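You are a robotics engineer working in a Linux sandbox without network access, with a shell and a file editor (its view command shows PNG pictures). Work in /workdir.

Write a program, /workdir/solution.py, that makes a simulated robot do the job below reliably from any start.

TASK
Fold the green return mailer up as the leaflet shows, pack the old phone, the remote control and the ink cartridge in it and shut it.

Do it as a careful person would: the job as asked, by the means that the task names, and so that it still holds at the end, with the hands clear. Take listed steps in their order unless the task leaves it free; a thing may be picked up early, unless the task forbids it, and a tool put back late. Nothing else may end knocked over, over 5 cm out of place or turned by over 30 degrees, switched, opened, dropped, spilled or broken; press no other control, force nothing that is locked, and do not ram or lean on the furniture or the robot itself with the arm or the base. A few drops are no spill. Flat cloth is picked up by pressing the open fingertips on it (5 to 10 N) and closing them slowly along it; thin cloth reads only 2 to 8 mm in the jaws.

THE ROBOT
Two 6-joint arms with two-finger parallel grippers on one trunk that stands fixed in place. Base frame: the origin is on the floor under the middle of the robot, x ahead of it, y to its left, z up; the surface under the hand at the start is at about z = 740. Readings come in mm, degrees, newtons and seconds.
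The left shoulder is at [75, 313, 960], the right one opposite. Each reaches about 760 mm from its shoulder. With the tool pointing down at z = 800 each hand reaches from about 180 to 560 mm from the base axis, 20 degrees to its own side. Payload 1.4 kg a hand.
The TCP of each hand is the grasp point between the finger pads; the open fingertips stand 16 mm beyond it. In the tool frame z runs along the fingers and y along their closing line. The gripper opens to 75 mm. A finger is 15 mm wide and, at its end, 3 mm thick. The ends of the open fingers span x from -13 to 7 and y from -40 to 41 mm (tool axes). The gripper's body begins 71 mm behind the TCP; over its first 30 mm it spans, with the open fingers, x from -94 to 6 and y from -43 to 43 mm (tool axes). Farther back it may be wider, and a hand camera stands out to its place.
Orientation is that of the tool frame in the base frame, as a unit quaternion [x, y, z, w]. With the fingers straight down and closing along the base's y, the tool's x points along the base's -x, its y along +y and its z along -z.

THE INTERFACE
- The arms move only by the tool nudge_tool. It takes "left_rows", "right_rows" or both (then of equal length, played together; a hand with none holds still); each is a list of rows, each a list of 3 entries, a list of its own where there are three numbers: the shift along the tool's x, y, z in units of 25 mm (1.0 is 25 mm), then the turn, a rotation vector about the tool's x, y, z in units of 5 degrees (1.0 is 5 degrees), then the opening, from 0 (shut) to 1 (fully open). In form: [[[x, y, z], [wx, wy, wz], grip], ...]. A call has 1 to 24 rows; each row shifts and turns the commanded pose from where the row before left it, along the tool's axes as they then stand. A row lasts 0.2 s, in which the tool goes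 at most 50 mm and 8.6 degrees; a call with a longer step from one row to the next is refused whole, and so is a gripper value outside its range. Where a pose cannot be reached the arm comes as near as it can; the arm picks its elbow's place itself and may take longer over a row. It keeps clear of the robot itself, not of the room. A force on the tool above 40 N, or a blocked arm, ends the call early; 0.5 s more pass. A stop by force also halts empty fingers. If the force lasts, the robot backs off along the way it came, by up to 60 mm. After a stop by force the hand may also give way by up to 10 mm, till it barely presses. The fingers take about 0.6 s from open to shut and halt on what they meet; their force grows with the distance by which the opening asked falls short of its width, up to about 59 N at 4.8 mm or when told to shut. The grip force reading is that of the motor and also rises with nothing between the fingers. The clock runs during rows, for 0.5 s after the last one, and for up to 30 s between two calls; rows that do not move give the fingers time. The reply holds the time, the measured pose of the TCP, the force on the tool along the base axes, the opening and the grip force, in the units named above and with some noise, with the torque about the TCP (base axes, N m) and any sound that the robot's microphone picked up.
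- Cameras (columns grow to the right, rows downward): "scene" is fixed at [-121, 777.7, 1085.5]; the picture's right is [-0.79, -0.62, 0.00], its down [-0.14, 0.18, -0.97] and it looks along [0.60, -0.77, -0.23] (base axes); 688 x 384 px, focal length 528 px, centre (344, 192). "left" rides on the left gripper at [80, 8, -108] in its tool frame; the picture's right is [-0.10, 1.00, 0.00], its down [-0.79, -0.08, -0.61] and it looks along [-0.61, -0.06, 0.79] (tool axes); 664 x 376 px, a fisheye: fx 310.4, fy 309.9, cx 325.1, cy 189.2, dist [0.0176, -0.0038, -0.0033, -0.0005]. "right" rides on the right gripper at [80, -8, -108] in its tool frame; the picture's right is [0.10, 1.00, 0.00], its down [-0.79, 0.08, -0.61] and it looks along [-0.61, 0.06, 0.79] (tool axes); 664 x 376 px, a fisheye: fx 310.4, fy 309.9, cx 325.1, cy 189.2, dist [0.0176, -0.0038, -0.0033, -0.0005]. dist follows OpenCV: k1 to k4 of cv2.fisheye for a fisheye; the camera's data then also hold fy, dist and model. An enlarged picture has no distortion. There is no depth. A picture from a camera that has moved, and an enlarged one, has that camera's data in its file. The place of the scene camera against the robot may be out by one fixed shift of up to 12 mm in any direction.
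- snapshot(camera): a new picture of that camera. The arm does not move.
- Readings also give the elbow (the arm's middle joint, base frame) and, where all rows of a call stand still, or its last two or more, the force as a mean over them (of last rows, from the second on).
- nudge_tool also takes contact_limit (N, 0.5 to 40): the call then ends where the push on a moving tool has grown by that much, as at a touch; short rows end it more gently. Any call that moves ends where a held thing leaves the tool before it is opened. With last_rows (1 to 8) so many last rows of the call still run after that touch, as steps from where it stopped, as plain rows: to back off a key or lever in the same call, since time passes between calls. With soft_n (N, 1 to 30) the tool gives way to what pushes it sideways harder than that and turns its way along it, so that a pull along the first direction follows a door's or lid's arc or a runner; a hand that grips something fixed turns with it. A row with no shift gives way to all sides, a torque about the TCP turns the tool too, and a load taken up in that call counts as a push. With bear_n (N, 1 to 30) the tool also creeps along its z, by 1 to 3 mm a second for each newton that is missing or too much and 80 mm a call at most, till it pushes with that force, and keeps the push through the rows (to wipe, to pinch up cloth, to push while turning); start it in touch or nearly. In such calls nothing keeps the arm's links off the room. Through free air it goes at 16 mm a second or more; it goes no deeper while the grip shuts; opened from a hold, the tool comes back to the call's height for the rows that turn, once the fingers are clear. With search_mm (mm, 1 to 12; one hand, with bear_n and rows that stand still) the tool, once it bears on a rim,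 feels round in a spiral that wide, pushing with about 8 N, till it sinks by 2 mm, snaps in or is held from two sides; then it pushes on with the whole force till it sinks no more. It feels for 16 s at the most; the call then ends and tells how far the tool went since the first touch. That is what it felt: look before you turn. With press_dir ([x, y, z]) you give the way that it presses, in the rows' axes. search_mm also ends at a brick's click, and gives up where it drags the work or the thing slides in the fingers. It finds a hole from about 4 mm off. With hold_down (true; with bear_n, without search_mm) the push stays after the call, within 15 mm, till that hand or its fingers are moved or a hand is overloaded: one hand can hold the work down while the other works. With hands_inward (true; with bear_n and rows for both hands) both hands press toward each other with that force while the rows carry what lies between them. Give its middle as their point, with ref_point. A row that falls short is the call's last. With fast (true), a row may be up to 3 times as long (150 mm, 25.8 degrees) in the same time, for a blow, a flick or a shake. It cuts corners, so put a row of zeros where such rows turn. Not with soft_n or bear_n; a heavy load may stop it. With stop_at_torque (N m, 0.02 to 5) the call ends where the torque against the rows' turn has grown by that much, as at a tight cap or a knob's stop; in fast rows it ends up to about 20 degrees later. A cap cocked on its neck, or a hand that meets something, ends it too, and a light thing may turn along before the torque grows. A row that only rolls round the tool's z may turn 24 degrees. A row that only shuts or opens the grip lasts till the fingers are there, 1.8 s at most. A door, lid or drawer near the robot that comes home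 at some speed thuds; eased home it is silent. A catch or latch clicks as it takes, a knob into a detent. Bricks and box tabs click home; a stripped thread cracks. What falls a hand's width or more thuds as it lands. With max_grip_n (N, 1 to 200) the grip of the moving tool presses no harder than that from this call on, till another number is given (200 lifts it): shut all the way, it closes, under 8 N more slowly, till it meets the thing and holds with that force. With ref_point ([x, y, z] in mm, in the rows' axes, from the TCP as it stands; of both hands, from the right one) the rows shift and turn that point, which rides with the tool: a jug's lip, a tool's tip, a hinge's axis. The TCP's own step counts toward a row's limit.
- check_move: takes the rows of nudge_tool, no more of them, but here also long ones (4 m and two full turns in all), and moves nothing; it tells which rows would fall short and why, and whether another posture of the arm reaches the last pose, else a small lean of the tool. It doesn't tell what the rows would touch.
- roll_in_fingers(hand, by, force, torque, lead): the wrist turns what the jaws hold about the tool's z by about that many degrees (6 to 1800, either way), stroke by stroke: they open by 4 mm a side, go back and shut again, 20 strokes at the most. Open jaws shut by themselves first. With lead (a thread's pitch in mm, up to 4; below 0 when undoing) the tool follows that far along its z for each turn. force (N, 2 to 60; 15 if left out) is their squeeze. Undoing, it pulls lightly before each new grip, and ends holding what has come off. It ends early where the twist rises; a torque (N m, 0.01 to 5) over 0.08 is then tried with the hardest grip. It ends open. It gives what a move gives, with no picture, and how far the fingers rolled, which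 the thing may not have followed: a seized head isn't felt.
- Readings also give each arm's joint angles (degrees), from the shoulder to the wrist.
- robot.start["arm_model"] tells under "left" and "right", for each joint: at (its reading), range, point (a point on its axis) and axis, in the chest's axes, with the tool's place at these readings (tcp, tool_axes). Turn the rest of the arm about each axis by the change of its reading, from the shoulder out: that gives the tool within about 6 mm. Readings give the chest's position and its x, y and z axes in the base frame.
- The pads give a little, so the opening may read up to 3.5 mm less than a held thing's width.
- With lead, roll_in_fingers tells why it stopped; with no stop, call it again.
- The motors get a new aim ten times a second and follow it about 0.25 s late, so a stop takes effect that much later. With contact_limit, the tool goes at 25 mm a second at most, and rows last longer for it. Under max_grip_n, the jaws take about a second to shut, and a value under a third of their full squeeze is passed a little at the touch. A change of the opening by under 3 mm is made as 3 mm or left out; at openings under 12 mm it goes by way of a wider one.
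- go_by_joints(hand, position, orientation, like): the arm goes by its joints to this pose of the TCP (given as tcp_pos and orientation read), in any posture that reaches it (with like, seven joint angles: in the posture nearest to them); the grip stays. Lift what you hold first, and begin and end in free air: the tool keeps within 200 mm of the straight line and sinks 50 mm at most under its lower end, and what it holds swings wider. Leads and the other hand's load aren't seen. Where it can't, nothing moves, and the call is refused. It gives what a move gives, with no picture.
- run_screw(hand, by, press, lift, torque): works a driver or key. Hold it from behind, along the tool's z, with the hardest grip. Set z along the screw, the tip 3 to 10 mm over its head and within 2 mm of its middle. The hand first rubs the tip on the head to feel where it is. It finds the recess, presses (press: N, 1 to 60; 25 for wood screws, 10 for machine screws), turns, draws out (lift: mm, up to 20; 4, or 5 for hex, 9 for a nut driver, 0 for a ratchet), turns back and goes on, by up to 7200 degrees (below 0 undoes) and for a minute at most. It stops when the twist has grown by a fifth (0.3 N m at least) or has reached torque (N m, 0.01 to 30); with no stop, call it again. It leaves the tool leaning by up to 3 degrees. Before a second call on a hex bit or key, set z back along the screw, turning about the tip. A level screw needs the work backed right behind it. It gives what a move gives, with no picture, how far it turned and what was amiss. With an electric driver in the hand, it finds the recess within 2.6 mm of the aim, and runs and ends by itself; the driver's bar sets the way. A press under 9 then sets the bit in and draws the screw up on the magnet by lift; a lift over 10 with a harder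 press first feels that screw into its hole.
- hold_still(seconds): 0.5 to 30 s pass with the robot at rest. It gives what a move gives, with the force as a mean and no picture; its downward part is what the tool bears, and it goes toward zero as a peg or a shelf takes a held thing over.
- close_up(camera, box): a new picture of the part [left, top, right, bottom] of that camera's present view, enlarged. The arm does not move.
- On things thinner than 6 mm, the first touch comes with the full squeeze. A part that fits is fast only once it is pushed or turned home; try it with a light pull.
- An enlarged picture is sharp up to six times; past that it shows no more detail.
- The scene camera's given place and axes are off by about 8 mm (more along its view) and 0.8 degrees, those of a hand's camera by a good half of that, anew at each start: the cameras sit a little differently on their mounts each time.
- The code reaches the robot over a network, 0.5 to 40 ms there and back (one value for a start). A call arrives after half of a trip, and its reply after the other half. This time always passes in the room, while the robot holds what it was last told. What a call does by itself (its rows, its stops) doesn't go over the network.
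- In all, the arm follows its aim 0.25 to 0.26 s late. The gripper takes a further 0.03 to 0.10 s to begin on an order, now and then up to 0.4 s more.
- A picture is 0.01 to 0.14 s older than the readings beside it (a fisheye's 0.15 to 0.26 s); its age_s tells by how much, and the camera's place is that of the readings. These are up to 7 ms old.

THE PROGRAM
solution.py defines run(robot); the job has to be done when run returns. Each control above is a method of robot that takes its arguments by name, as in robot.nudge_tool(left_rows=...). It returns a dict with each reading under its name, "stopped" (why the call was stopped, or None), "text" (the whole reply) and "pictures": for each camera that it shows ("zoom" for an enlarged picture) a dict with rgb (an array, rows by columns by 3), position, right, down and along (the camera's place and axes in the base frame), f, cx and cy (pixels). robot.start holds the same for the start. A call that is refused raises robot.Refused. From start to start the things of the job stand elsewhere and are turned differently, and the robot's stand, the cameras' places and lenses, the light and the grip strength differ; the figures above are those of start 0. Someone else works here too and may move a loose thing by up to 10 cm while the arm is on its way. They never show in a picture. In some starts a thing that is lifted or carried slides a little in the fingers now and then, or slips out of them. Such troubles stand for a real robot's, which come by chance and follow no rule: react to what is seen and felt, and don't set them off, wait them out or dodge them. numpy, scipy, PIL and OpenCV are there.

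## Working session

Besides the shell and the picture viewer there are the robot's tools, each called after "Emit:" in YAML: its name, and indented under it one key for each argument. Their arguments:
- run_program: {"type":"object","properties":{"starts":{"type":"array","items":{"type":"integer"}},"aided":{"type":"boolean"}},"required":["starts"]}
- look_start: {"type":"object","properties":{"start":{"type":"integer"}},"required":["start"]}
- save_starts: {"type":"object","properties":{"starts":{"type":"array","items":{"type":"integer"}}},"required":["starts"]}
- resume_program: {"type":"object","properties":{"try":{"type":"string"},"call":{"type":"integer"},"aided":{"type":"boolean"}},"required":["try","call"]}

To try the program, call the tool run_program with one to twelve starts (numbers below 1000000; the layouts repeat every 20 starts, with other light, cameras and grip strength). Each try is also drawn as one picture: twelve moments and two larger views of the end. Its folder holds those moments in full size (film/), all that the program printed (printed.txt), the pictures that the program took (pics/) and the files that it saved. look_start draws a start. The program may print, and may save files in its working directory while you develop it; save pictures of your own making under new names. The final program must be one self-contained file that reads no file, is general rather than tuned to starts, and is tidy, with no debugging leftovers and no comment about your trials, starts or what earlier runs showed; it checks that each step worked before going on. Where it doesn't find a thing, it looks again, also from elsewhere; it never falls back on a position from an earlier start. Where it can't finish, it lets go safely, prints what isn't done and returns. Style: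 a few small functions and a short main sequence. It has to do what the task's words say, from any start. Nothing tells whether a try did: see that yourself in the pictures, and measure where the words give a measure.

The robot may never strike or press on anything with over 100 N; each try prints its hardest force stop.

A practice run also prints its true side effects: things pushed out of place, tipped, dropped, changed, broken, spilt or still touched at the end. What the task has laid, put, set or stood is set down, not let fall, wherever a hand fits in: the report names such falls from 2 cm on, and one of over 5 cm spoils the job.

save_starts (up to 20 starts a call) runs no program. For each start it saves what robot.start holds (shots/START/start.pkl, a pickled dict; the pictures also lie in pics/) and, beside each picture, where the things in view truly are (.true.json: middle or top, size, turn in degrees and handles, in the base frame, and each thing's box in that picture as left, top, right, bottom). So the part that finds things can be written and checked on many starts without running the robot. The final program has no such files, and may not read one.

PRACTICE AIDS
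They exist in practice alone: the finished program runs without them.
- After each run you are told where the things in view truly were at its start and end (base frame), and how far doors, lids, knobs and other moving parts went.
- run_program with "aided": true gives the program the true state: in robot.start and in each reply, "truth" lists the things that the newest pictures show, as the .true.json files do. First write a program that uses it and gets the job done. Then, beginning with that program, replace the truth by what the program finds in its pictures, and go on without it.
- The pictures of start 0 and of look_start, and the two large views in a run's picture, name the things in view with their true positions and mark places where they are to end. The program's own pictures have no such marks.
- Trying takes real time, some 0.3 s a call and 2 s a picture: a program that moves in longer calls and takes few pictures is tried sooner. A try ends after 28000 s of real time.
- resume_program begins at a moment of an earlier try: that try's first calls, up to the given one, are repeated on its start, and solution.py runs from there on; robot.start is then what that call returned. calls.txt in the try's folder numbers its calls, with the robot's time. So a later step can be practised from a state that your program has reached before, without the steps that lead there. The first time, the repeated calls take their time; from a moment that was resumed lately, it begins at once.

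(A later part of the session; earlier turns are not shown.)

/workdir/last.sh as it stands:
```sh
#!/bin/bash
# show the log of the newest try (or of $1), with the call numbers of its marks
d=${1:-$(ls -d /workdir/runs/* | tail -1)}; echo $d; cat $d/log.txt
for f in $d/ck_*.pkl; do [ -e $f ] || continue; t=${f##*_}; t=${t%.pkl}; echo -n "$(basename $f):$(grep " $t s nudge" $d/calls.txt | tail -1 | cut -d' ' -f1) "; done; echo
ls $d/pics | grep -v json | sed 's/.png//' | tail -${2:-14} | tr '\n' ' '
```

Emit:
resume_program:
  try: "007_start5"
  call: 47
  aided: true

```text
start 5: the program ran to its end; ended at 221 s after 124 calls; force stops 0; side effects: none; picture: runs/024_start5/film.png
truly, at the start (base frame, mm): green return mailer middle [303.0, 58.0, 741.0], turned -92.0 degrees; old phone middle [527.0, -242.0, 748.0], turned -64.0 degrees; green return mailer inside top [307.0, 57.0, 743.0], turned -92.0 degrees; remote control middle [517.0, 308.0, 748.0], turned -3.0 degrees; ink cartridge middle [599.0, 212.0, 748.0], turned -90.0 degrees; green return mailer right wall top middle [297.0, -117.0, 741.0], turned to 0.0 degrees (shut 90.0, open 0.0); green return mailer right outer wall middle [298.0, -77.0, 741.0], turned to -0.0 degrees (shut 90.0, open 0.0); green return mailer right inner wall middle [295.0, -156.0, 741.0], turned to 0.0 degrees (shut 90.0, open 0.0); green return mailer right back ear middle [390.0, -66.0, 741.0], turned to 0.0 degrees (shut 90.0, open 0.0); green return mailer right front ear middle [207.0, -59.0, 741.0], turned to -0.0 degrees (shut 90.0, open 0.0); green return mailer right lid wing middle [483.0, -63.0, 741.0], turned to 0.0 degrees (shut 90.0, open 0.0); green return mailer back wall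 middle [397.0, 54.0, 741.0], turned to -0.0 degrees (shut 90.0, open 0.0); green return mailer front wall middle [211.0, 61.0, 741.0], turned to -0.0 degrees (shut 90.0, open 0.0); green return mailer lid middle [488.0, 51.0, 741.0], turned to -0.0 degrees (shut 90.0, open 0.0); green return mailer left inner wall middle [311.0, 271.0, 741.0], turned to 0.0 degrees (shut 90.0, open 0.0); green return mailer left back ear middle [399.0, 174.0, 741.0], turned to 0.0 degrees (shut 90.0, open 0.0)
truly, at the end (base frame, mm): green return mailer middle [292.0, 24.0, 742.0], turned -90.0 degrees; old phone middle [527.0, -242.0, 748.0], turned -64.0 degrees; green return mailer inside top [296.0, 24.0, 743.0], turned -90.0 degrees; remote control middle [517.0, 308.0, 748.0], turned -3.0 degrees; ink cartridge middle [599.0, 212.0, 748.0], turned -90.0 degrees; green return mailer left inner wall middle [290.0, 236.0, 754.0], turned to 20.6 degrees (shut 90.0, open 0.0); green return mailer right inner wall middle [293.0, -190.0, 747.0], turned to 10.3 degrees (shut 90.0, open 0.0); green return mailer left wall top middle [291.0, 199.0, 742.0], turned to -0.9 degrees (shut 90.0, open 0.0); green return mailer right wall top middle [293.0, -151.0, 742.0], turned to -1.4 degrees (shut 90.0, open 0.0); green return mailer left outer wall middle [291.0, 159.0, 742.0], turned to 0.1 degrees (shut 90.0, open 0.0); green return mailer left back ear middle [383.0, 145.0, 742.0], turned to 0.2 degrees (shut 90.0, open 0.0); green return mailer right outer wall middle [293.0, -111.0, 742.0], turned to 0.1 degrees (shut 90.0, open 0.0); green return mailer right back ear middle [384.0, -96.0, 744.0], turned to 4.7 degrees (shut 90.0, open 0.0); green return mailer left front ear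 middle [199.0, 143.0, 742.0], turned to 0.0 degrees (shut 90.0, open 0.0); green return mailer left lid wing middle [475.0, 139.0, 742.0], turned to 0.3 degrees (shut 90.0, open 0.0); green return mailer right front ear middle [201.0, -97.0, 742.0], turned to 0.0 degrees (shut 90.0, open 0.0)
truly, parts that move: green return mailer right wall top turns from 90 (shut) to 0 (open) degrees: 0 at the start, -1.4 to 1.1 on the way, -1.4 at the end; green return mailer right outer wall turns from 90 (shut) to 0 (open) degrees: -0 at the start, -0.1 to 0.1 on the way, 0.1 at the end; green return mailer right inner wall turns from 90 (shut) to 0 (open) degrees: 0 at the start, 0 to 34.4 on the way, 10.3 at the end; green return mailer right back ear turns from 90 (shut) to 0 (open) degrees: 0 at the start, 0 to 4.7 on the way, 4.7 at the end; green return mailer right front ear turns from 90 (shut) to 0 (open) degrees: -0 at the start, -0 to -0 on the way, 0 at the end; green return mailer right lid wing turns from 90 (shut) to 0 (open) degrees: 0 at the start, 0 to 0.2 on the way, 0.2 at the end; green return mailer back wall turns from 90 (shut) to 0 (open) degrees: -0 at the start, -0.1 to -0 on the way, 0 at the end; green return mailer front wall turns from 90 (shut) to 0 (open) degrees: -0 at the start, -0 to -0 on the way, 0 at the end
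```

```bash
cd /workdir && ./last.sh
```

```text
/workdir/runs/024_start5
restored /workdir/runs/007_start5/ck_cal_54.8.pkl 0.3000000000000682
press [ -1.  135.4   2.4]  303,58,741 y-2 t0
drag [-19.3  88.5   3.3]  293,22,741 y1 t0
[ 1.8  9.4  0.5  1.9 -0.5 -0. ]
seen [ 7.4 18.6 -0.5  0.1  0.3 -0. ] 211
MARK dragged 72.5
hover w75.0 [-1.1 -3.1 -1.  -0.2  0.2 -0.4]  rw=0 293,21,742 y1 t0
shut w69.3 [-2.7 -1.6 -3.6 -0.3  0.6 -0.4]  rw=0 293,20,742 y0 t0
the right hand cannot reach [476. -90. 770.] [ 30.  80.  25.  81. 106.  32.]
hover w74.6 [-1.5  0.4 -1.4  0.1  0.2  0.1]  lw=0 292,20,742 y0 t0
shut w66.9 [-4.3  0.8 -4.5  0.5  0.8  0.1]  lw=0 292,22,742 y0 t0
the left hand cannot reach [476. 121. 771.] [ 28.  86.  13.  86. 113.  31.]
hover w75.0 [ 0.3  0.5 -0.3 -0.2 -0.1  0.2]  rbe=0 293,22,742 y1 t0
shut w67.0 [-2.   1.7 -1.4  0.   0.1  0.3]  rbe=0 293,21,742 y1 t0
up w47.8 [ 0.6  3.3 -5.9  1.4 -0.1  0.4]  rbe=5 293,20,742 y1 t0
off w74.9 [ 6.3 -1.9 -1.9 -0.5 -0.9  0.2]  rbe=5 293,20,742 y1 t0
hover w75.0 [ 0.2 -0.5  0.3 -0.1 -0.  -0.1]  lbe=0 293,20,742 y1 t0
shut w67.8 [-3.4  2.  -1.8  0.2  0.5 -0.1]  lbe=0 293,23,742 y1 t0
the left hand cannot reach [370. 107. 780.] [ 42.  77.  42.  86. 125.  55.]
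hover w74.9 [ 0.4  0.2  0.1  0.1 -0.1 -0.1]  ri=-0 293,23,742 y1 t0
shut w69.3 [-2.4 -0.9 -1.1 -0.2  0.6 -0. ]  ri=0 293,21,741 y1 t0
up w66.6 [-1.4  0.4 -1.   0.4  0.9 -0.2]  ri=34 293,22,742 y1 t0
off w74.6 [ 3.4  0.4 -1.2 -0.  -0.3  0.3]  ri=10 293,22,742 y1 t0
hover w74.7 [-1.   0.5  0.4 -0.1 -0.2  0.3]  li=-0 293,22,742 y1 t0
shut w67.2 [-3.4  2.9 -1.   0.3  0.5 -0.1]  li=1 293,24,742 y1 t0
up w66.7 [-2.2  0.9 -0.6 -0.6  1.  -0.3]  li=50 292,24,742 y0 t0
off w74.6 [ 1.7  1.6 -0.7  0.3 -0.1 -0.4]  li=21 292,24,742 y0 t0
ck_dragged_72.5.pkl:62 
074_right 085_right 105_left 123_right 131_right 146_left 163_right 171_right 187_left 195_left 
```

```bash
cd /workdir && ls && wc -l *.py && cat b.sh last.sh
```

```text
arm.py
b.sh
build.py
cal1.py
cal2.py
cal3.py
col.npy
dev.py
exp.py
eye.py
fitcol.py
fold.py
geo.py
last.sh
lib.py
mont.py
pics
rect.py
runs
shots
solution.py
start0
t.py
t2.py
v
vis.py
  244 arm.py
    5 build.py
   20 cal1.py
   41 cal2.py
   15 cal3.py
   79 dev.py
   18 exp.py
  145 eye.py
   54 fitcol.py
   69 fold.py
   88 geo.py
   59 lib.py
   14 mont.py
   25 rect.py
  645 solution.py
   16 t.py
   32 t2.py
   68 vis.py
 1637 total
#!/bin/bash
cd /workdir && python3 build.py geo.py arm.py eye.py $(ls card.py 2>/dev/null) fold.py $(ls things.py 2>/dev/null) dev.py ${1:-exp.py} && python3 -c "import ast;ast.parse(open('solution.py').read())"
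#!/bin/bash
# show the log of the newest try (or of $1), with the call numbers of its marks
d=${1:-$(ls -d /workdir/runs/* | tail -1)}; echo $d; cat $d/log.txt
for f in $d/ck_*.pkl; do [ -e $f ] || continue; t=${f##*_}; t=${t%.pkl}; echo -n "$(basename $f):$(grep " $t s nudge" $d/calls.txt | tail -1 | cut -d' ' -f1) "; done; echo
ls $d/pics | grep -v json | sed 's/.png//' | tail -${2:-14} | tr '\n' ' '
```

```bash
cd /workdir && cat geo.py arm.py
```

```text
import cv2
import numpy as np
from scipy.spatial.transform import Rotation

# ---------------------------------------------------------------- geometry

X, Y, Z = np.eye(3)
DOWN = np.diag([-1.0, 1.0, -1.0])
TABLE = 740.0
HANDS = ("left", "right")
SIDE = {"left": 1, "right": -1}


class Failed(Exception):
    """A step did not work and cannot be put right."""


def unit(v):
    v = np.asarray(v, float)
    return v / np.linalg.norm(v)


def rot(axis, degrees):
    return Rotation.from_rotvec(unit(axis) * np.radians(degrees)).as_matrix()


def rotvec(R):
    return np.degrees(Rotation.from_matrix(R).as_rotvec())


def frame(R=np.eye(3), p=(0, 0, 0)):
    T = np.eye(4)
    T[:3, :3], T[:3, 3] = R, p
    return T


def inv(T):
    return frame(T[:3, :3].T, -T[:3, :3].T @ T[:3, 3])


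def apply(T, points):
    return np.asarray(points, float) @ T[:3, :3].T + T[:3, 3]


def hinge(point, axis, degrees):
    R = rot(axis, degrees)
    return frame(R, point - R @ np.asarray(point, float))


def twist(x):
    return frame(Rotation.from_rotvec(np.radians(x[3:6])).as_matrix(), x[:3])


def gap(A, B):
    """Shift and turn that lead from pose A to pose B, in the outer frame."""
    return np.r_[B[:3, 3] - A[:3, 3], rotvec(B[:3, :3] @ A[:3, :3].T)]


def blend(A, B, t):
    d = gap(A, B) * t
    return frame(twist(d)[:3, :3] @ A[:3, :3], A[:3, 3] + d[:3])


def planar(x, y, yaw, z=TABLE):
    return frame(rot(Z, yaw), (x, y, z))


def heading(T):
    return np.degrees(np.arctan2(T[1, 0], T[0, 0]))


def square(axes):
    u, _, vt = np.linalg.svd(np.array(axes, float).T)
    return u @ vt


def minimise(misses, x, soft, rounds):
    """Gauss-Newton that discounts misses beyond `soft`: the best x, its misses and its covariance."""
    x = np.array(x, float)
    for _ in range(rounds):
        r = misses(x)
        J = np.array([(misses(x + d) - r) / 0.01 for d in 0.01 * np.eye(len(x))]).T
        for _ in range(4):
            weighted = J.T / (1 + (r / soft) ** 2)
            step = -np.linalg.solve(weighted @ J, weighted @ r)
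            x, r = x + step, r + J @ step
    return x, misses(x), np.linalg.inv(weighted @ J)

from geo import *
# -------------------------------------------------------------------- arms

JOINTS = [0, 1, 3, 4, 5, 6]
FRICTION = np.array([0.37, 0.3, 0.83, 0.6, 0.65, 0.6])  # degrees that an unloaded joint trails its aim
LOAD_FRICTION = np.array([0, 0.72, 0, 1.2, 0, 0])
STIFFNESS = np.array([80, 80, 80, 10, 10, 10]) * 1000 * np.radians(1) ** 2  # N mm for a degree of lag and of turn
TIP = 16.0


class Arm:
    """Kinematics of one arm, with the errors of its joints and of its camera's mount."""

    def __init__(self, start, name):
        model, chest = start["arm_model"][name], np.array(start["chest position"])
        self.name = name
        self.home = np.array(model["at"])[JOINTS]
        self.range = np.array(model["range"])[JOINTS]
        self.points = np.array(model["point"])[JOINTS] + chest
        self.axes = np.array([unit(model["axis"][j]) for j in JOINTS])
        self.cross = [np.cross(np.eye(3), a) for a in self.axes]
        self.tool = frame(square(model["tool_axes"]), model["tcp"] + chest)
        self.q = self.home
        self.read(start)
        self.given_mount = inv(self.fk(self.q)) @ camera_pose(start["pictures"][name])
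        self.set_errors(np.zeros(18))
        self.grip = 1.0
        self.restart()

    def set_errors(self, errors):
        self.errors = errors
        self.offset, self.shift, self.sag = errors[:6], errors[6:9], errors[9:12]
        self.mount = frame(twist(errors[12:])[:3, :3] @ self.given_mount[:3, :3],
                           self.given_mount[:3, 3] + errors[12:15])

    def read(self, reply):
        pose = frame(Rotation.from_quat(reply[self.name + "_orientation"]).as_matrix(),
                     reply[self.name + "_tcp_pos"])
        self.q = self.ik(pose, np.array(reply[self.name + "_joint angles"])[JOINTS], -5)[0]
        self.width = reply[self.name + "_gripper_width"]
        self.force = np.array(reply[self.name + "_ft_force"])

    def restart(self):
        """Take the present posture as the commanded one."""
        self.aim, self.lead, self.push = self.q, np.zeros(6), np.zeros(3)
        self.pusher = np.array([0, 0, TIP])
        self.command = self.fk(self.q)

    def chain(self, q):
        R, p, points, axes = np.eye(3), np.zeros(3), [], []
        for point, axis, K, t in zip(self.points, self.axes, self.cross, np.radians(q - self.home)):
            points.append(R @ point + p)
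            axes.append(R @ axis)
            R = R @ (np.eye(3) + np.sin(t) * K + (1 - np.cos(t)) * K @ K)
            p = points[-1] - R @ point
        return frame(R, p) @ self.tool, np.array(points), np.array(axes)

    def fk(self, q):
        return self.chain(q)[0]

    def jacobian(self, q):
        T, points, axes = self.chain(q)
        return T, np.vstack([np.radians(np.cross(axes, T[:3, 3] - points).T), axes.T])

    def ik(self, pose, q, margin=0.0):
        weight = np.array([1, 1, 1, 3, 3, 3.0])
        for _ in range(40):
            T, J = self.jacobian(q)
            miss, J = gap(T, pose) * weight, J * weight[:, None]
            if np.linalg.norm(miss) < 0.03:
                break
            step = np.linalg.solve(J.T @ J + 0.02 * np.eye(6), J.T @ miss)
            q = np.clip(q + step * min(1, 20 / np.abs(step).max()),
                        self.range[:, 0] + margin, self.range[:, 1] - margin)
        return q, np.linalg.norm(miss)

    def load(self, q):
        """Each joint's lever on the hand's weight, in units of 300 mm."""
        T, points, axes = self.chain(q)
        return (np.cross(apply(T, (-38, 0, -110)) - points, -Z / 300) * axes).sum(1)

    def friction(self, q):
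        return FRICTION + LOAD_FRICTION * np.abs(self.load(q))

    def bend(self, q):
        """True joint angles less the read ones."""
        return self.offset + np.r_[0, self.sag, 0, 0] * self.load(q)

    def true(self, q):
        return frame(p=self.shift) @ self.fk(q + self.bend(q))

    def solve(self, pose, q):
        """Joint readings at which the tool truly stands at the pose, and by how much it misses."""
        miss = 0
        for _ in range(2):
            bend = self.bend(q)
            q, miss = self.ik(frame(p=-self.shift) @ pose, q + bend, -4)
            q = q - bend
        kept = np.clip(q, self.range[:, 0] + 2.5, self.range[:, 1] - 2.5)
        return kept, miss + 4 * np.abs(kept - q).sum()

    @property
    def pose(self):
        return self.true(self.q)

    @property
    def goal(self):
        return self.true(self.aim)

    def row(self, aim, lead, grip):
        """The next row toward the given joint aim, and whether it gets there."""
        T, J = self.jacobian(aim)
        effort = np.r_[self.push, np.radians(np.cross(T[:3, :3] @ self.pusher, self.push))] @ J
        target = self.fk(aim + lead + effort / STIFFNESS)
        step = gap(self.command, target)
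        part = min(1, 48 / (np.linalg.norm(step[:3]) + 1e-9), 8.3 / (np.linalg.norm(step[3:]) + 1e-9))
        back = self.command[:3, :3].T
        self.command = blend(self.command, target, part)
        self.aim, self.lead, self.grip = aim, lead, grip
        return [(back @ step[:3] * part / 25).tolist(), (back @ step[3:] * part / 5).tolist(), float(grip)], part == 1

    def lead_for(self, aim):
        """The lead that overcomes each joint's friction on the way to the aim."""
        friction = self.friction(aim)
        return np.clip(self.lead + 8 * (aim - self.aim), -friction, friction)


def camera_pose(picture):
    return frame(square([picture["right"], picture["down"], picture["along"]]), picture["position"])


def steps(start, poses, speed):
    """Poses at most `speed` mm apart along a path through the given ones."""
    path = []
    for pose in poses:
        d = gap(start, pose)
        n = int(np.ceil(max(np.linalg.norm(d[:3]) / speed, np.linalg.norm(d[3:]) / min(7, speed / 2), 1e-6)))
        path += [blend(start, pose, (i + 1) / n) for i in range(n)]
        start = pose
    return path


class Rig:
    """The robot: moves in true poses, and keeps what is known of the mailer."""

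    def __init__(self, robot):
        self.robot = robot
        self.arms = {name: Arm(robot.start, name) for name in HANDS}
        self.heard = []

    def __getitem__(self, name):
        return self.arms[name]

    def send(self, rows, **options):
        count = len(next(iter(rows.values())))
        for first in range(0, count, 24):
            reply = self.robot.nudge_tool(**{name + "_rows": r[first:first + 24] for name, r in rows.items()},
                                          **options)
            self.reply = reply
            for arm in self.arms.values():
                arm.read(reply)
            if reply["stopped"] or any("out of reach" in key for key in reply):
                for name in rows:
                    self[name].restart()
                raise Failed("a move was cut short: " + reply["text"])

    def play(self, paths, grips, pushes):
        """Play paths of equal length, one pose to a row, while the pushes change evenly to the given ones."""
        rows = {name: [] for name in paths}
        plans = {}
        for name, path in paths.items():
            q, plans[name] = self[name].aim, []
            for pose in path:
                q, miss = self[name].solve(pose, q)
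                if miss > 8:
                    raise Failed("the %s hand cannot reach %s %s" % (name, pose[:3, 3].round(), q.round()))
                plans[name].append(q)
        for done, aims in enumerate(zip(*plans.values())):
            for name, push in pushes.items():
                self[name].push = self[name].push + (push - self[name].push) / (len(plans[name]) - done)
            leads = [self[name].lead_for(aim) for name, aim in zip(plans, aims)]
            there = False
            while not there:
                there = True
                for name, aim, lead in zip(plans, aims, leads):
                    row, reached = self[name].row(aim, lead, grips.get(name, self[name].grip))
                    rows[name].append(row)
                    there &= reached
        self.send(rows)

    def move(self, speed=25, grips={}, pushes={}, **ways):
        """Move one hand or both, each to a pose or through a list of poses; both arrive together."""
        paths = {name: steps(self[name].goal, way if isinstance(way, list) else [way], speed)
                 for name, way in ways.items()}
        count = max(map(len, paths.values()))
        for name, path in paths.items():
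            path = [self[name].goal] + path
            at = np.arange(1, count + 1) * (len(path) - 1) / count
            paths[name] = [blend(path[min(int(t), len(path) - 2)], path[min(int(t), len(path) - 2) + 1],
                                 t - min(int(t), len(path) - 2)) for t in at]
        self.play(paths, grips, pushes)

    def hold(self, count=1, **grips):
        """Stand still for some rows, with new openings if any are given."""
        self.send({name: [self[name].row(self[name].aim, self[name].lead, grips.get(name, self[name].grip))[0]
                          for _ in range(count)] for name in grips or HANDS})

    def squeeze(self, name, force):
        """Shut the fingers on what lies between them with that force."""
        arm = self[name]
        self.send({name: [arm.row(arm.aim, arm.lead, 0)[0] for _ in range(4)]}, max_grip_n=force)

    def settle(self, *names, within=0.8, tries=5):
        """In free air: work each joint up to its aim."""
        before = {name: np.inf for name in names}
        self.hold(1)
        for _ in range(tries):
            rows = {}
            for name in names:
                arm = self[name]
                off = gap(arm.pose, arm.goal)
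                if np.linalg.norm(off[:3]) > within or np.linalg.norm(off[3:]) > within:
                    miss, friction = arm.aim - arm.q, arm.friction(arm.q)
                    stuck = np.abs(arm.q - before[name]) < 0.02
                    lead = np.where(miss * arm.lead > 0, arm.lead + miss + 0.15 * stuck * friction * np.sign(miss),
                                    0.85 * friction * np.sign(miss))
                    lead = np.clip(np.where(np.abs(miss) > 0.06 + 0.1 * (np.arange(6) > 2), lead, arm.lead), -3, 3)
                    rows[name], before[name] = [arm.row(arm.aim, lead, arm.grip)[0] for _ in range(3)], arm.q
            if not rows:
                return
            self.send(rows)

    def look(self, name):
        """A picture of a hand's camera, with the joint readings that belong to it."""
        picture = self.robot.snapshot(camera=name)["pictures"][name]
        arm = self[name]
        picture["hand"] = name
        picture["q"] = arm.ik(camera_pose(picture) @ inv(arm.given_mount), arm.q, -5)[0]
        return picture

    def camera(self, picture):
        arm = self[picture["hand"]]
        return arm.true(picture["q"]) @ arm.mount
```

```bash
cd /workdir && cat fold.py dev.py exp.py
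```

```text
from eye import *
# ------------------------------------------------------------- hand poses

def tool(p, lean=0, toward=0, yaw=0, at=(0, 0, TIP)):
    """The hand with its point `at` on p, turned by yaw and leaning toward the heading `toward`."""
    R = rot(rot(Z, toward) @ Y, lean) @ rot(Z, yaw) @ DOWN
    return frame(R, np.array(p, float) - R @ np.array(at, float))


def standing(p, lean=0, toward=0, yaw=0):
    """The shut hand with the lowest corner of its fingertips at the height of p."""
    pose = tool(p, lean, toward, yaw)
    lowest = apply(pose, [(x, y, TIP) for x in (-5, 6) for y in (-2.5, 2.5)])[:, 2].min()
    return frame(p=(p[2] - lowest) * Z) @ pose


def raised(pose, height):
    return frame(p=height * Z) @ pose


def press(rig, force, **poses):
    """Set shut fingertips on the card from above and keep them bearing on it."""
    rig.move(speed=35, grips={name: 0 for name in poses}, **{name: raised(p, 40) for name, p in poses.items()})
    rig.move(speed=12, **{name: raised(p, 6) for name, p in poses.items()})
    rig.settle(*poses, within=1.5, tries=2)
    rig.move(speed=4, **{name: raised(p, -0.5) for name, p in poses.items()})
    for name in poses:
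        rig[name].push = -force * Z
    rig.hold(2)


def lift(rig, height, *names):
    """Stop bearing down and rise."""
    for name in names:
        rig[name].push = np.zeros(3)
    rig.move(speed=15, **{name: raised(rig[name].goal, height) for name in names})


def pad(H, radius, angle, lean, yaw, up=0, width=45):
    """The open hand with its outer pad, `up` above the tip, on a point of the flap that turns about H."""
    point = rot(Y, -angle) @ X * radius
    return H @ tool(point, lean, 0, yaw, (0, -np.sign(yaw) * width / 2, TIP - up))


def prise(rig, name, H, length, yaw, top=35, bear=14, squeeze=6, seen=lambda tag: None):
    """Lift a flat flap: one fingertip bears on the card by the crease, the other pad takes the edge."""
    arm, inner = rig[name], np.sign(yaw)
    foot = min(length + 6 - 75, 0.0)

    def pose(angle, width):
        flat = tool((foot, 0, CARD), 2.2, 0, yaw, (0, inner * width / 2, TIP))
        return raised(H @ hinge((foot - 2, 0, CARD), Y, -angle) @ flat, -0.5)

    rig.move(grips={name: 1}, **{name: raised(pose(0, 75), 40)})
    rig.move(speed=12, **{name: raised(pose(0, 75), 7)})
    rig.settle(name)
    seen("hover")
    arm.pusher = np.array([0, inner * 30, TIP])
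    rig.move(speed=4, **{name: pose(0, 75)})
    rig.move(pushes={name: -bear * Z}, **{name: pose(0, 75)})
    rig.squeeze(name, squeeze)
    width = arm.width
    seen("shut")
    rig.move(speed=14, **{name: [pose(angle, width) for angle in np.linspace(0, top, 5)]})
    seen("up")
    rig.move(pushes={name: 0 * Z}, grips={name: 1}, speed=3, **{name: raised(pose(top, 75), 5)})
    arm.pusher = TIP * Z
    lift(rig, 50, name)
    seen("off")
from fold import *
import pickle, glob, os, time
np.set_printoptions(precision=1, suppress=True, linewidth=220)
LOG=[]
def log(*a):
    with open('log.txt','a') as f: print(*a,file=f)
SHORT={'front wall':'F','back wall':'B','lid':'Lid','tuck flap':'Tuck','left front ear':'lfe','right front ear':'rfe','left back ear':'lbe','right back ear':'rbe',
'left outer wall':'lo','left wall top':'lt','left inner wall':'li','right outer wall':'ro','right wall top':'rt','right inner wall':'ri','left lid wing':'lw','right lid wing':'rw'}
def state(reply):
    if 'truth' not in reply: return ''
    t={x['name']:x for x in reply['truth']};b=t.get('green return mailer')
    s='box %s y%d t%d;'%([int(x) for x in b['centre']],b['yaw']+90,b['tilt']) if b else ''
    return s+';'.join('%s=%d'%(v,t['green return mailer '+k]['now']) for k,v in SHORT.items() if 'green return mailer '+k in t)
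def say(rig,tag,*hands,at=(0,0,TIP)):
    s=''
    for h in hands:
        a=rig[h];p=apply(inv(rig.box)@a.pose,at);d=p-apply(inv(rig.box)@a.goal,at)
        s+=' %s%s off%s w%.1f'%(h[0].upper(),p,d,a.width)
    snd=[l for l in rig.reply['text'].split('\n') if 'sound' in l or 'hear' in l]
    st=state(rig.reply);old=getattr(say,'old',set());say.old=old_new=set(st.split(';'))
    log('%.0f'%rig.reply['time_s'],tag,s,'|',' '.join(x for x in st.split(';') if x not in old and not x.endswith('=0')),*snd)
def mark(rig,name):
    rig.hold()
    d={k:v for k,v in rig.__dict__.items() if k not in('robot','arms')}
    pickle.dump((d,{h:rig[h].__dict__ for h in HANDS}),open('ck_%s_%.1f.pkl'%(name,rig.reply['time_s']),'wb'))
    log('MARK',name,rig.reply['time_s'])
def restore(robot,path=None):
    best=None
    for f in sorted(glob.glob('/workdir/runs/*/ck_*.pkl'),reverse=True):
        if abs(float(f.split('_')[-1][:-4])-robot.start['time_s'])<0.15 and os.path.getsize(f)>0:
            d,arms=pickle.load(open(f,'rb'))
            e=sum(np.abs(np.array(d['reply'][h+'_tcp_pos'])-robot.start[h+'_tcp_pos']).sum() for h in HANDS)
            if best is None or e<best[0]-0.3: best=(e,f,d,arms)
    e,f,d,arms=best;log('restored',f,e)
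    rig=Rig.__new__(Rig);rig.__dict__.update(d);rig.robot=robot;rig.arms={}
    for h in HANDS:
        rig.arms[h]=Arm.__new__(Arm);rig[h].push=np.zeros(3);rig[h].pusher=np.array([0,0,TIP]);rig[h].__dict__.update(arms[h])
    return rig
def scene(rig,p=(0,0,40),size=160):
    c=rig.robot.start['pictures']['scene'] if 'scene' in rig.robot.start['pictures'] else rig.scene
    P=apply(inv(camera_pose(c)),apply(rig.box,p));x,y=project(c,P);w=size/P[2]*c['f']
    rig.robot.close_up(camera='scene',box=[int(max(0,x-w*1.4)),int(max(0,y-w)),int(min(688,x+w*1.4)),int(min(384,y+w))])
def prepare(robot):
    rig=Rig(robot);rig.scene={k:v for k,v in robot.start['pictures']['scene'].items() if k!='rgb'}
    b=[t for t in robot.start['truth'] if t['name']=='green return mailer'][0]
    box=planar(*b['centre'][:2],b['yaw']+90)
    rig.move(left=tool((280,250,920)),right=tool((280,-250,920)),speed=40)
    views=[];tips={}
    for h in HANDS:
        s=SIDE[h];mine=[]
        for p,tilt,toward,yaw in (((290,130,900),0,0,0),((250,120,810),25,90,-20),((400,100,820),20,0,-80),((330,20,830),25,150,-30),((380,150,800),15,-90,30),((260,50,850),10,180,-100),((420,190,860),30,60,-60)):
            rig.move(**{h:tool((p[0],s*p[1],p[2]),tilt,s*toward,s*yaw)},speed=40);rig.hold(1)
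            v=rig.look(h);v['blank'],v['spread'],n=fit_blank(v,inv(rig.camera(v))@box);mine.append(v)
            if n>60: views.append(v)
        tips[h]=(mine[0],finger_tips(mine,rig[h]))
        rig.move(**{h:tool((280,s*280,880))},speed=40)
    rig.box,res=calibrate(rig,views,tips,box)
    log('box',gap(box,rig.box),'res',np.abs(res[36:]).max(),res[-8:]*.4)
    return rig
def ang(rig,*keys):
    t={x['name']:x for x in rig.reply.get('truth',[])};L={v:k for k,v in SHORT.items()}
    return [t.get('green return mailer '+L[k],{}).get('now',np.nan) for k in keys]
def boxtrue(rig):
    b=[t for t in rig.reply['truth'] if t['name']=='green return mailer']
    return (b[0]['centre'],b[0]['yaw']+90,b[0]['tilt']) if b else None
def run(robot):
    try: trial(robot)
    except (Failed,robot.Refused) as e: log('FAILED',[l for l in str(e).split('\n') if 'reach' in l or 'stop' in l or 'block' in l] or str(e)[:200])
    except Exception as e:
        import traceback;log(traceback.format_exc()[-600:])

def note(rig,tag,h=None,keys=(),at=(0,0,TIP)):
    rig.hold(1)
    b=boxtrue(rig)
    log(tag,'' if h is None else apply(inv(rig.box)@rig[h].pose,at),' '.join('%s=%.0f'%(k,a) for k,a in zip(keys,ang(rig,*keys))),b and '%d,%d,%d y%d t%d'%(*b[0],b[1],b[2]))
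def sync(rig):
    rig.hold(1);b=boxtrue(rig)
    if b: rig.box=planar(b[0][0]-10.8,b[0][1]-2.3,b[1]-0.6)
    return rig.box
def trial(robot):
    rig=restore(robot);B=rig.box
    grab=lambda B:{h:B@standing((0,SIDE[h]*135,CARD),0,0,-60*SIDE[h]) for h in HANDS}
    press(rig,3,**grab(B));note(rig,'press','left')
    B=planar(275,0,0);rig.move(speed=8,**grab(B));note(rig,'drag','left');log(gap(rig['left'].goal,rig['left'].pose))
    lift(rig,60,*HANDS)
    def find():
        rig.move(left=tool((300,280,880)),right=rig.box@tool((60,-100,120)));rig.hold(1);v=rig.look('right');P,_,n=fit_blank(v,inv(rig.camera(v))@rig.box);P=rig.camera(v)@P
        log('seen',gap(rig.box,P),n);rig.box=planar(P[0,3],P[1,3],heading(P))
    rig.box=B;find();mark(rig,'dragged')
    for h,key,u,v,L,kw in(('right','rw',194,87,63.7,{}),('left','lw',194,87,63.7,dict(bear=20,squeeze=10)),('right','rbe',88,95,52,dict(bear=10,squeeze=4)),('left','lbe',88,95,52,dict(top=50)),('right','ri',0,178,71.4,{}),('left','li',0,178,71.4,dict(top=50))):
        s=SIDE[h];B=sync(rig) if key!='rw' else rig.box;H=B@planar(u,s*v,s*90,0)
        def seen(tag):
            if tag in('hover','up'): rig.robot.snapshot(camera=h)
            note(rig,'%s w%.1f %s'%(tag,rig[h].width,gap(rig[h].goal,rig[h].pose)),None,(key,))
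        try: prise(rig,h,H,L,-s*90,seen=seen,**kw)
        except Failed as e: log(str(e)[:80]);rig[h].push=0*Z
        rig.move(**{h:tool((320,s*280,880))})
```

```bash
cd /workdir && cat eye.py && ls runs | tail -3 && ls v | head -50
```

```text
from arm import *
# ------------------------------------------------------------------ cameras

def project(picture, points):
    """Pixels of points that are given in the camera's frame."""
    centre = (picture["cx"] - 0.5, picture["cy"] - 0.5)
    if picture.get("model") != "fisheye":
        return points[..., :2] / np.maximum(points[..., 2:], 1e-3) * picture["f"] + centre
    r = np.maximum(np.hypot(points[..., 0], points[..., 1]), 1e-9)
    t = np.minimum(np.arctan2(r, points[..., 2]), 1.6)
    scale = t * np.polyval([*picture["dist"][::-1], 1], t * t) / r
    return points[..., :2] * scale[..., None] * (picture["f"], picture["fy"]) + centre


def rays(picture, pixels):
    """Unit rays of a hand camera's pixels, in the camera's frame."""
    m = (np.asarray(pixels, float) + 0.5 - (picture["cx"], picture["cy"])) / (picture["f"], picture["fy"])
    r = t = np.maximum(np.linalg.norm(m, axis=-1), 1e-9)
    for _ in range(6):
        t = r / np.polyval([*picture["dist"][::-1], 1], t * t)
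    return np.concatenate([m * (np.sin(t) / r)[..., None], np.cos(t)[..., None]], -1)


def sample(image, pixels):
    pixels = pixels.astype(np.float32)
    return cv2.remap(image, pixels[..., 0], pixels[..., 1], cv2.INTER_LINEAR)


def colours(picture):
    """How green and how wooden each pixel is, from 0 to 1, and its brightness."""
    if "colours" not in picture:
        r, g, b = cv2.split(cv2.GaussianBlur(picture["rgb"].astype(np.float32), (0, 0), 0.7))
        green, warm = (g - r) / (g + r + 8), (r - b) / (r + b + 8)
        picture["colours"] = np.dstack([np.clip((green - 0.06) / 0.08, 0, 1),
                                        np.clip((warm - 0.08) / 0.06, 0, 1) * (green < 0.03),
                                        (r + g + b) / 3]).astype(np.float32)
    return picture["colours"]


# --------------------------------------------------------------- flat blank

CARD = 2.8
HALF_OUTLINE = [
    (-119, 0), (-120.5, 5.5), (-124.5, 9.5), (-129.7, 11), (-129.7, 95.3), (-127.4, 97), (-125.4, 122.8),
    (-111.4, 147), (-64, 147), (-60.1, 143), (-60.1, 97), (-57.5, 104), (-57.5, 172), (-53.2, 172.5),
    (-50.6, 249.3), (50.6, 249.3), (53.2, 172.5), (57.5, 172), (57.5, 104), (60.1, 97), (60.1, 143), (64, 147),
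    (111.4, 147), (125.4, 122.8), (127.4, 97), (130.3, 94), (130.6, 88), (132.5, 88), (137.5, 105),
    (143.7, 116), (152.7, 127.4), (165.7, 139.8), (179, 150.7), (209.5, 150.7), (233.2, 87.6), (239.5, 87.4),
    (240.3, 82.4), (285.5, 82.4), (293, 80.8), (299.8, 76.4), (304.2, 69.8), (305.7, 62.4), (305.7, 0)]


def mirrored(half):
    return np.array(half + [(u, -v) for u, v in half[::-1] if v], float)


OUTLINE = mirrored(HALF_OUTLINE)


def along_edges(polygon, step):
    """Points along a polygon's sides, with their outward normals."""
    sense = np.sign(cv2.contourArea(polygon.astype(np.float32), True))
    points, normals = [], []
    for a, b in zip(polygon, np.roll(polygon, -1, 0)):
        length = np.linalg.norm(b - a)
        if length >= 6:
            n, d = max(1, int((length - 3) / step)), (b - a) / length
            points += [(*(a + d * (1.5 + (i + 0.5) / n * (length - 3))), 0) for i in range(n)]
            normals += [(sense * d[1], -sense * d[0], 0)] * n
    return np.array(points), np.array(normals)


def fit_blank(picture, pose, spans=(30, 18, 10, 5, 3)):
    """Refine the flat blank's pose in the camera's frame on its outline: pose, covariance, edge count."""
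    points, normals = along_edges(OUTLINE, 4)
    points = points + CARD * Z
    image, first = colours(picture), pose
    for span in spans:
        p = project(picture, apply(pose, points))
        along = project(picture, apply(pose, points + np.cross(Z, normals))) - p
        out = project(picture, apply(pose, points + normals)) - p
        n = along[:, ::-1] * (1, -1) / (np.linalg.norm(along, axis=1, keepdims=True) + 1e-9)
        n *= np.sign((n * out).sum(1, keepdims=True))
        s = np.arange(-span - 6, span + 6.1, 0.5)
        strip, s = sample(image, p[:, None] + s[:, None] * n[:, None]), s[12:-12]

        def mean(channel, a, b):
            return np.mean([strip[:, 12 + d:12 + d + len(s), channel] for d in range(a, b + 1)], 0)

        drop = np.clip(mean(0, -3, -1) - mean(0, 1, 3), 0, 1)
        score = drop * (mean(0, -8, -2) * mean(1, 6, 12) > 0.4) * (1 - 0.5 * np.abs(s) / span)
        near = drop * (np.abs(s - s[score.argmax(1), None]) <= 1.5)
        seen = score.max(1) > 0.2
        if seen.sum() < 20:
            return pose, None, 0
        found = (p + n * ((near * s).sum(1) / (near.sum(1) + 1e-9))[:, None])[seen]

        def misses(x):
            moved = twist(x) @ pose
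            return np.r_[((project(picture, apply(moved, points[seen])) - found) * n[seen]).sum(1),
                         gap(first, moved) / (60, 60, 60, 10, 10, 10)]

        x, left, spread = minimise(misses, np.zeros(6), max(0.5, span / 6), 2)
        pose = twist(x) @ pose
    return pose, spread, int((np.abs(left[:-6]) < 0.8).sum())


def finger_tips(pictures, arm):
    """Pixels of the two open fingertips: the tops of what stays dark in all pictures."""
    light = np.max([colours(p)[..., 2] / np.percentile(colours(p)[..., 2], 80) for p in pictures], 0)
    tips = []
    for x, y in project(pictures[0], apply(inv(arm.given_mount), FINGER_TIPS)):
        left, top = int(x) - 30, int(y) - 30
        patch = cv2.resize(light[top:top + 70, left:left + 60], None, fx=4, fy=4, interpolation=cv2.INTER_CUBIC)
        dark = patch < (np.percentile(patch, 5) + np.percentile(patch, 70)) / 2
        _, labels, stats, _ = cv2.connectedComponentsWithStats(dark.astype(np.uint8))
        rows, columns = np.nonzero(labels == 1 + stats[1:, cv2.CC_STAT_AREA].argmax())
        end = rows < rows.min() + 12
        tips.append((left + (columns[end].mean() + 0.5) / 4 - 0.5, top + rows.min() / 4 - 0.5))
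    return np.array(tips)


FINGER_TIPS = np.array([(6, -39.4, TIP), (6, 39.4, TIP)])
ERROR_SIZE = np.array([0.7, 0.7, 0.7, 2, 2, 2, 3, 3, 2, 0.5, 0.5, 0.5, 3, 3, 3, 0.5, 0.5, 0.5])


def calibrate(rig, views, tips, box):
    """Fit both arms' errors and the blank's pose to views of the flat blank."""
    floor = np.diag([0.6, 0.6, 0.6, 0.15, 0.15, 0.15]) ** 2
    weights = [np.linalg.cholesky(np.linalg.inv(view["spread"] + floor)).T for view in views]

    def misses(x):
        for i, name in enumerate(HANDS):
            rig[name].set_errors(x[3 + 18 * i:21 + 18 * i].copy())
        out = [x[3:] / np.tile(ERROR_SIZE, 2)]
        for view, weight in zip(views, weights):
            off = inv(rig.camera(view)) @ planar(*x[:3]) @ inv(view["blank"])
            out.append(weight @ gap(np.eye(4), off))
        for name, (picture, pixels) in tips.items():
            out.append((project(picture, apply(inv(rig[name].mount), FINGER_TIPS)) - pixels).ravel() / 0.4)
        return np.concatenate(out)

    x = np.r_[box[0, 3], box[1, 3], heading(box), rig["left"].errors, rig["right"].errors]
    x, left, _ = minimise(misses, minimise(misses, x, 30, 1)[0], 3, 2)
    return planar(*x[:3]), left

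023_start13
023_start5
024_start5
003_zoom.png
005_zoom.png
008_zoom.png
010_zoom.png
013_zoom.png
015_zoom.png
017_zoom.png
a.png
ortho.npy
scenes0.png
scenes1.png
```

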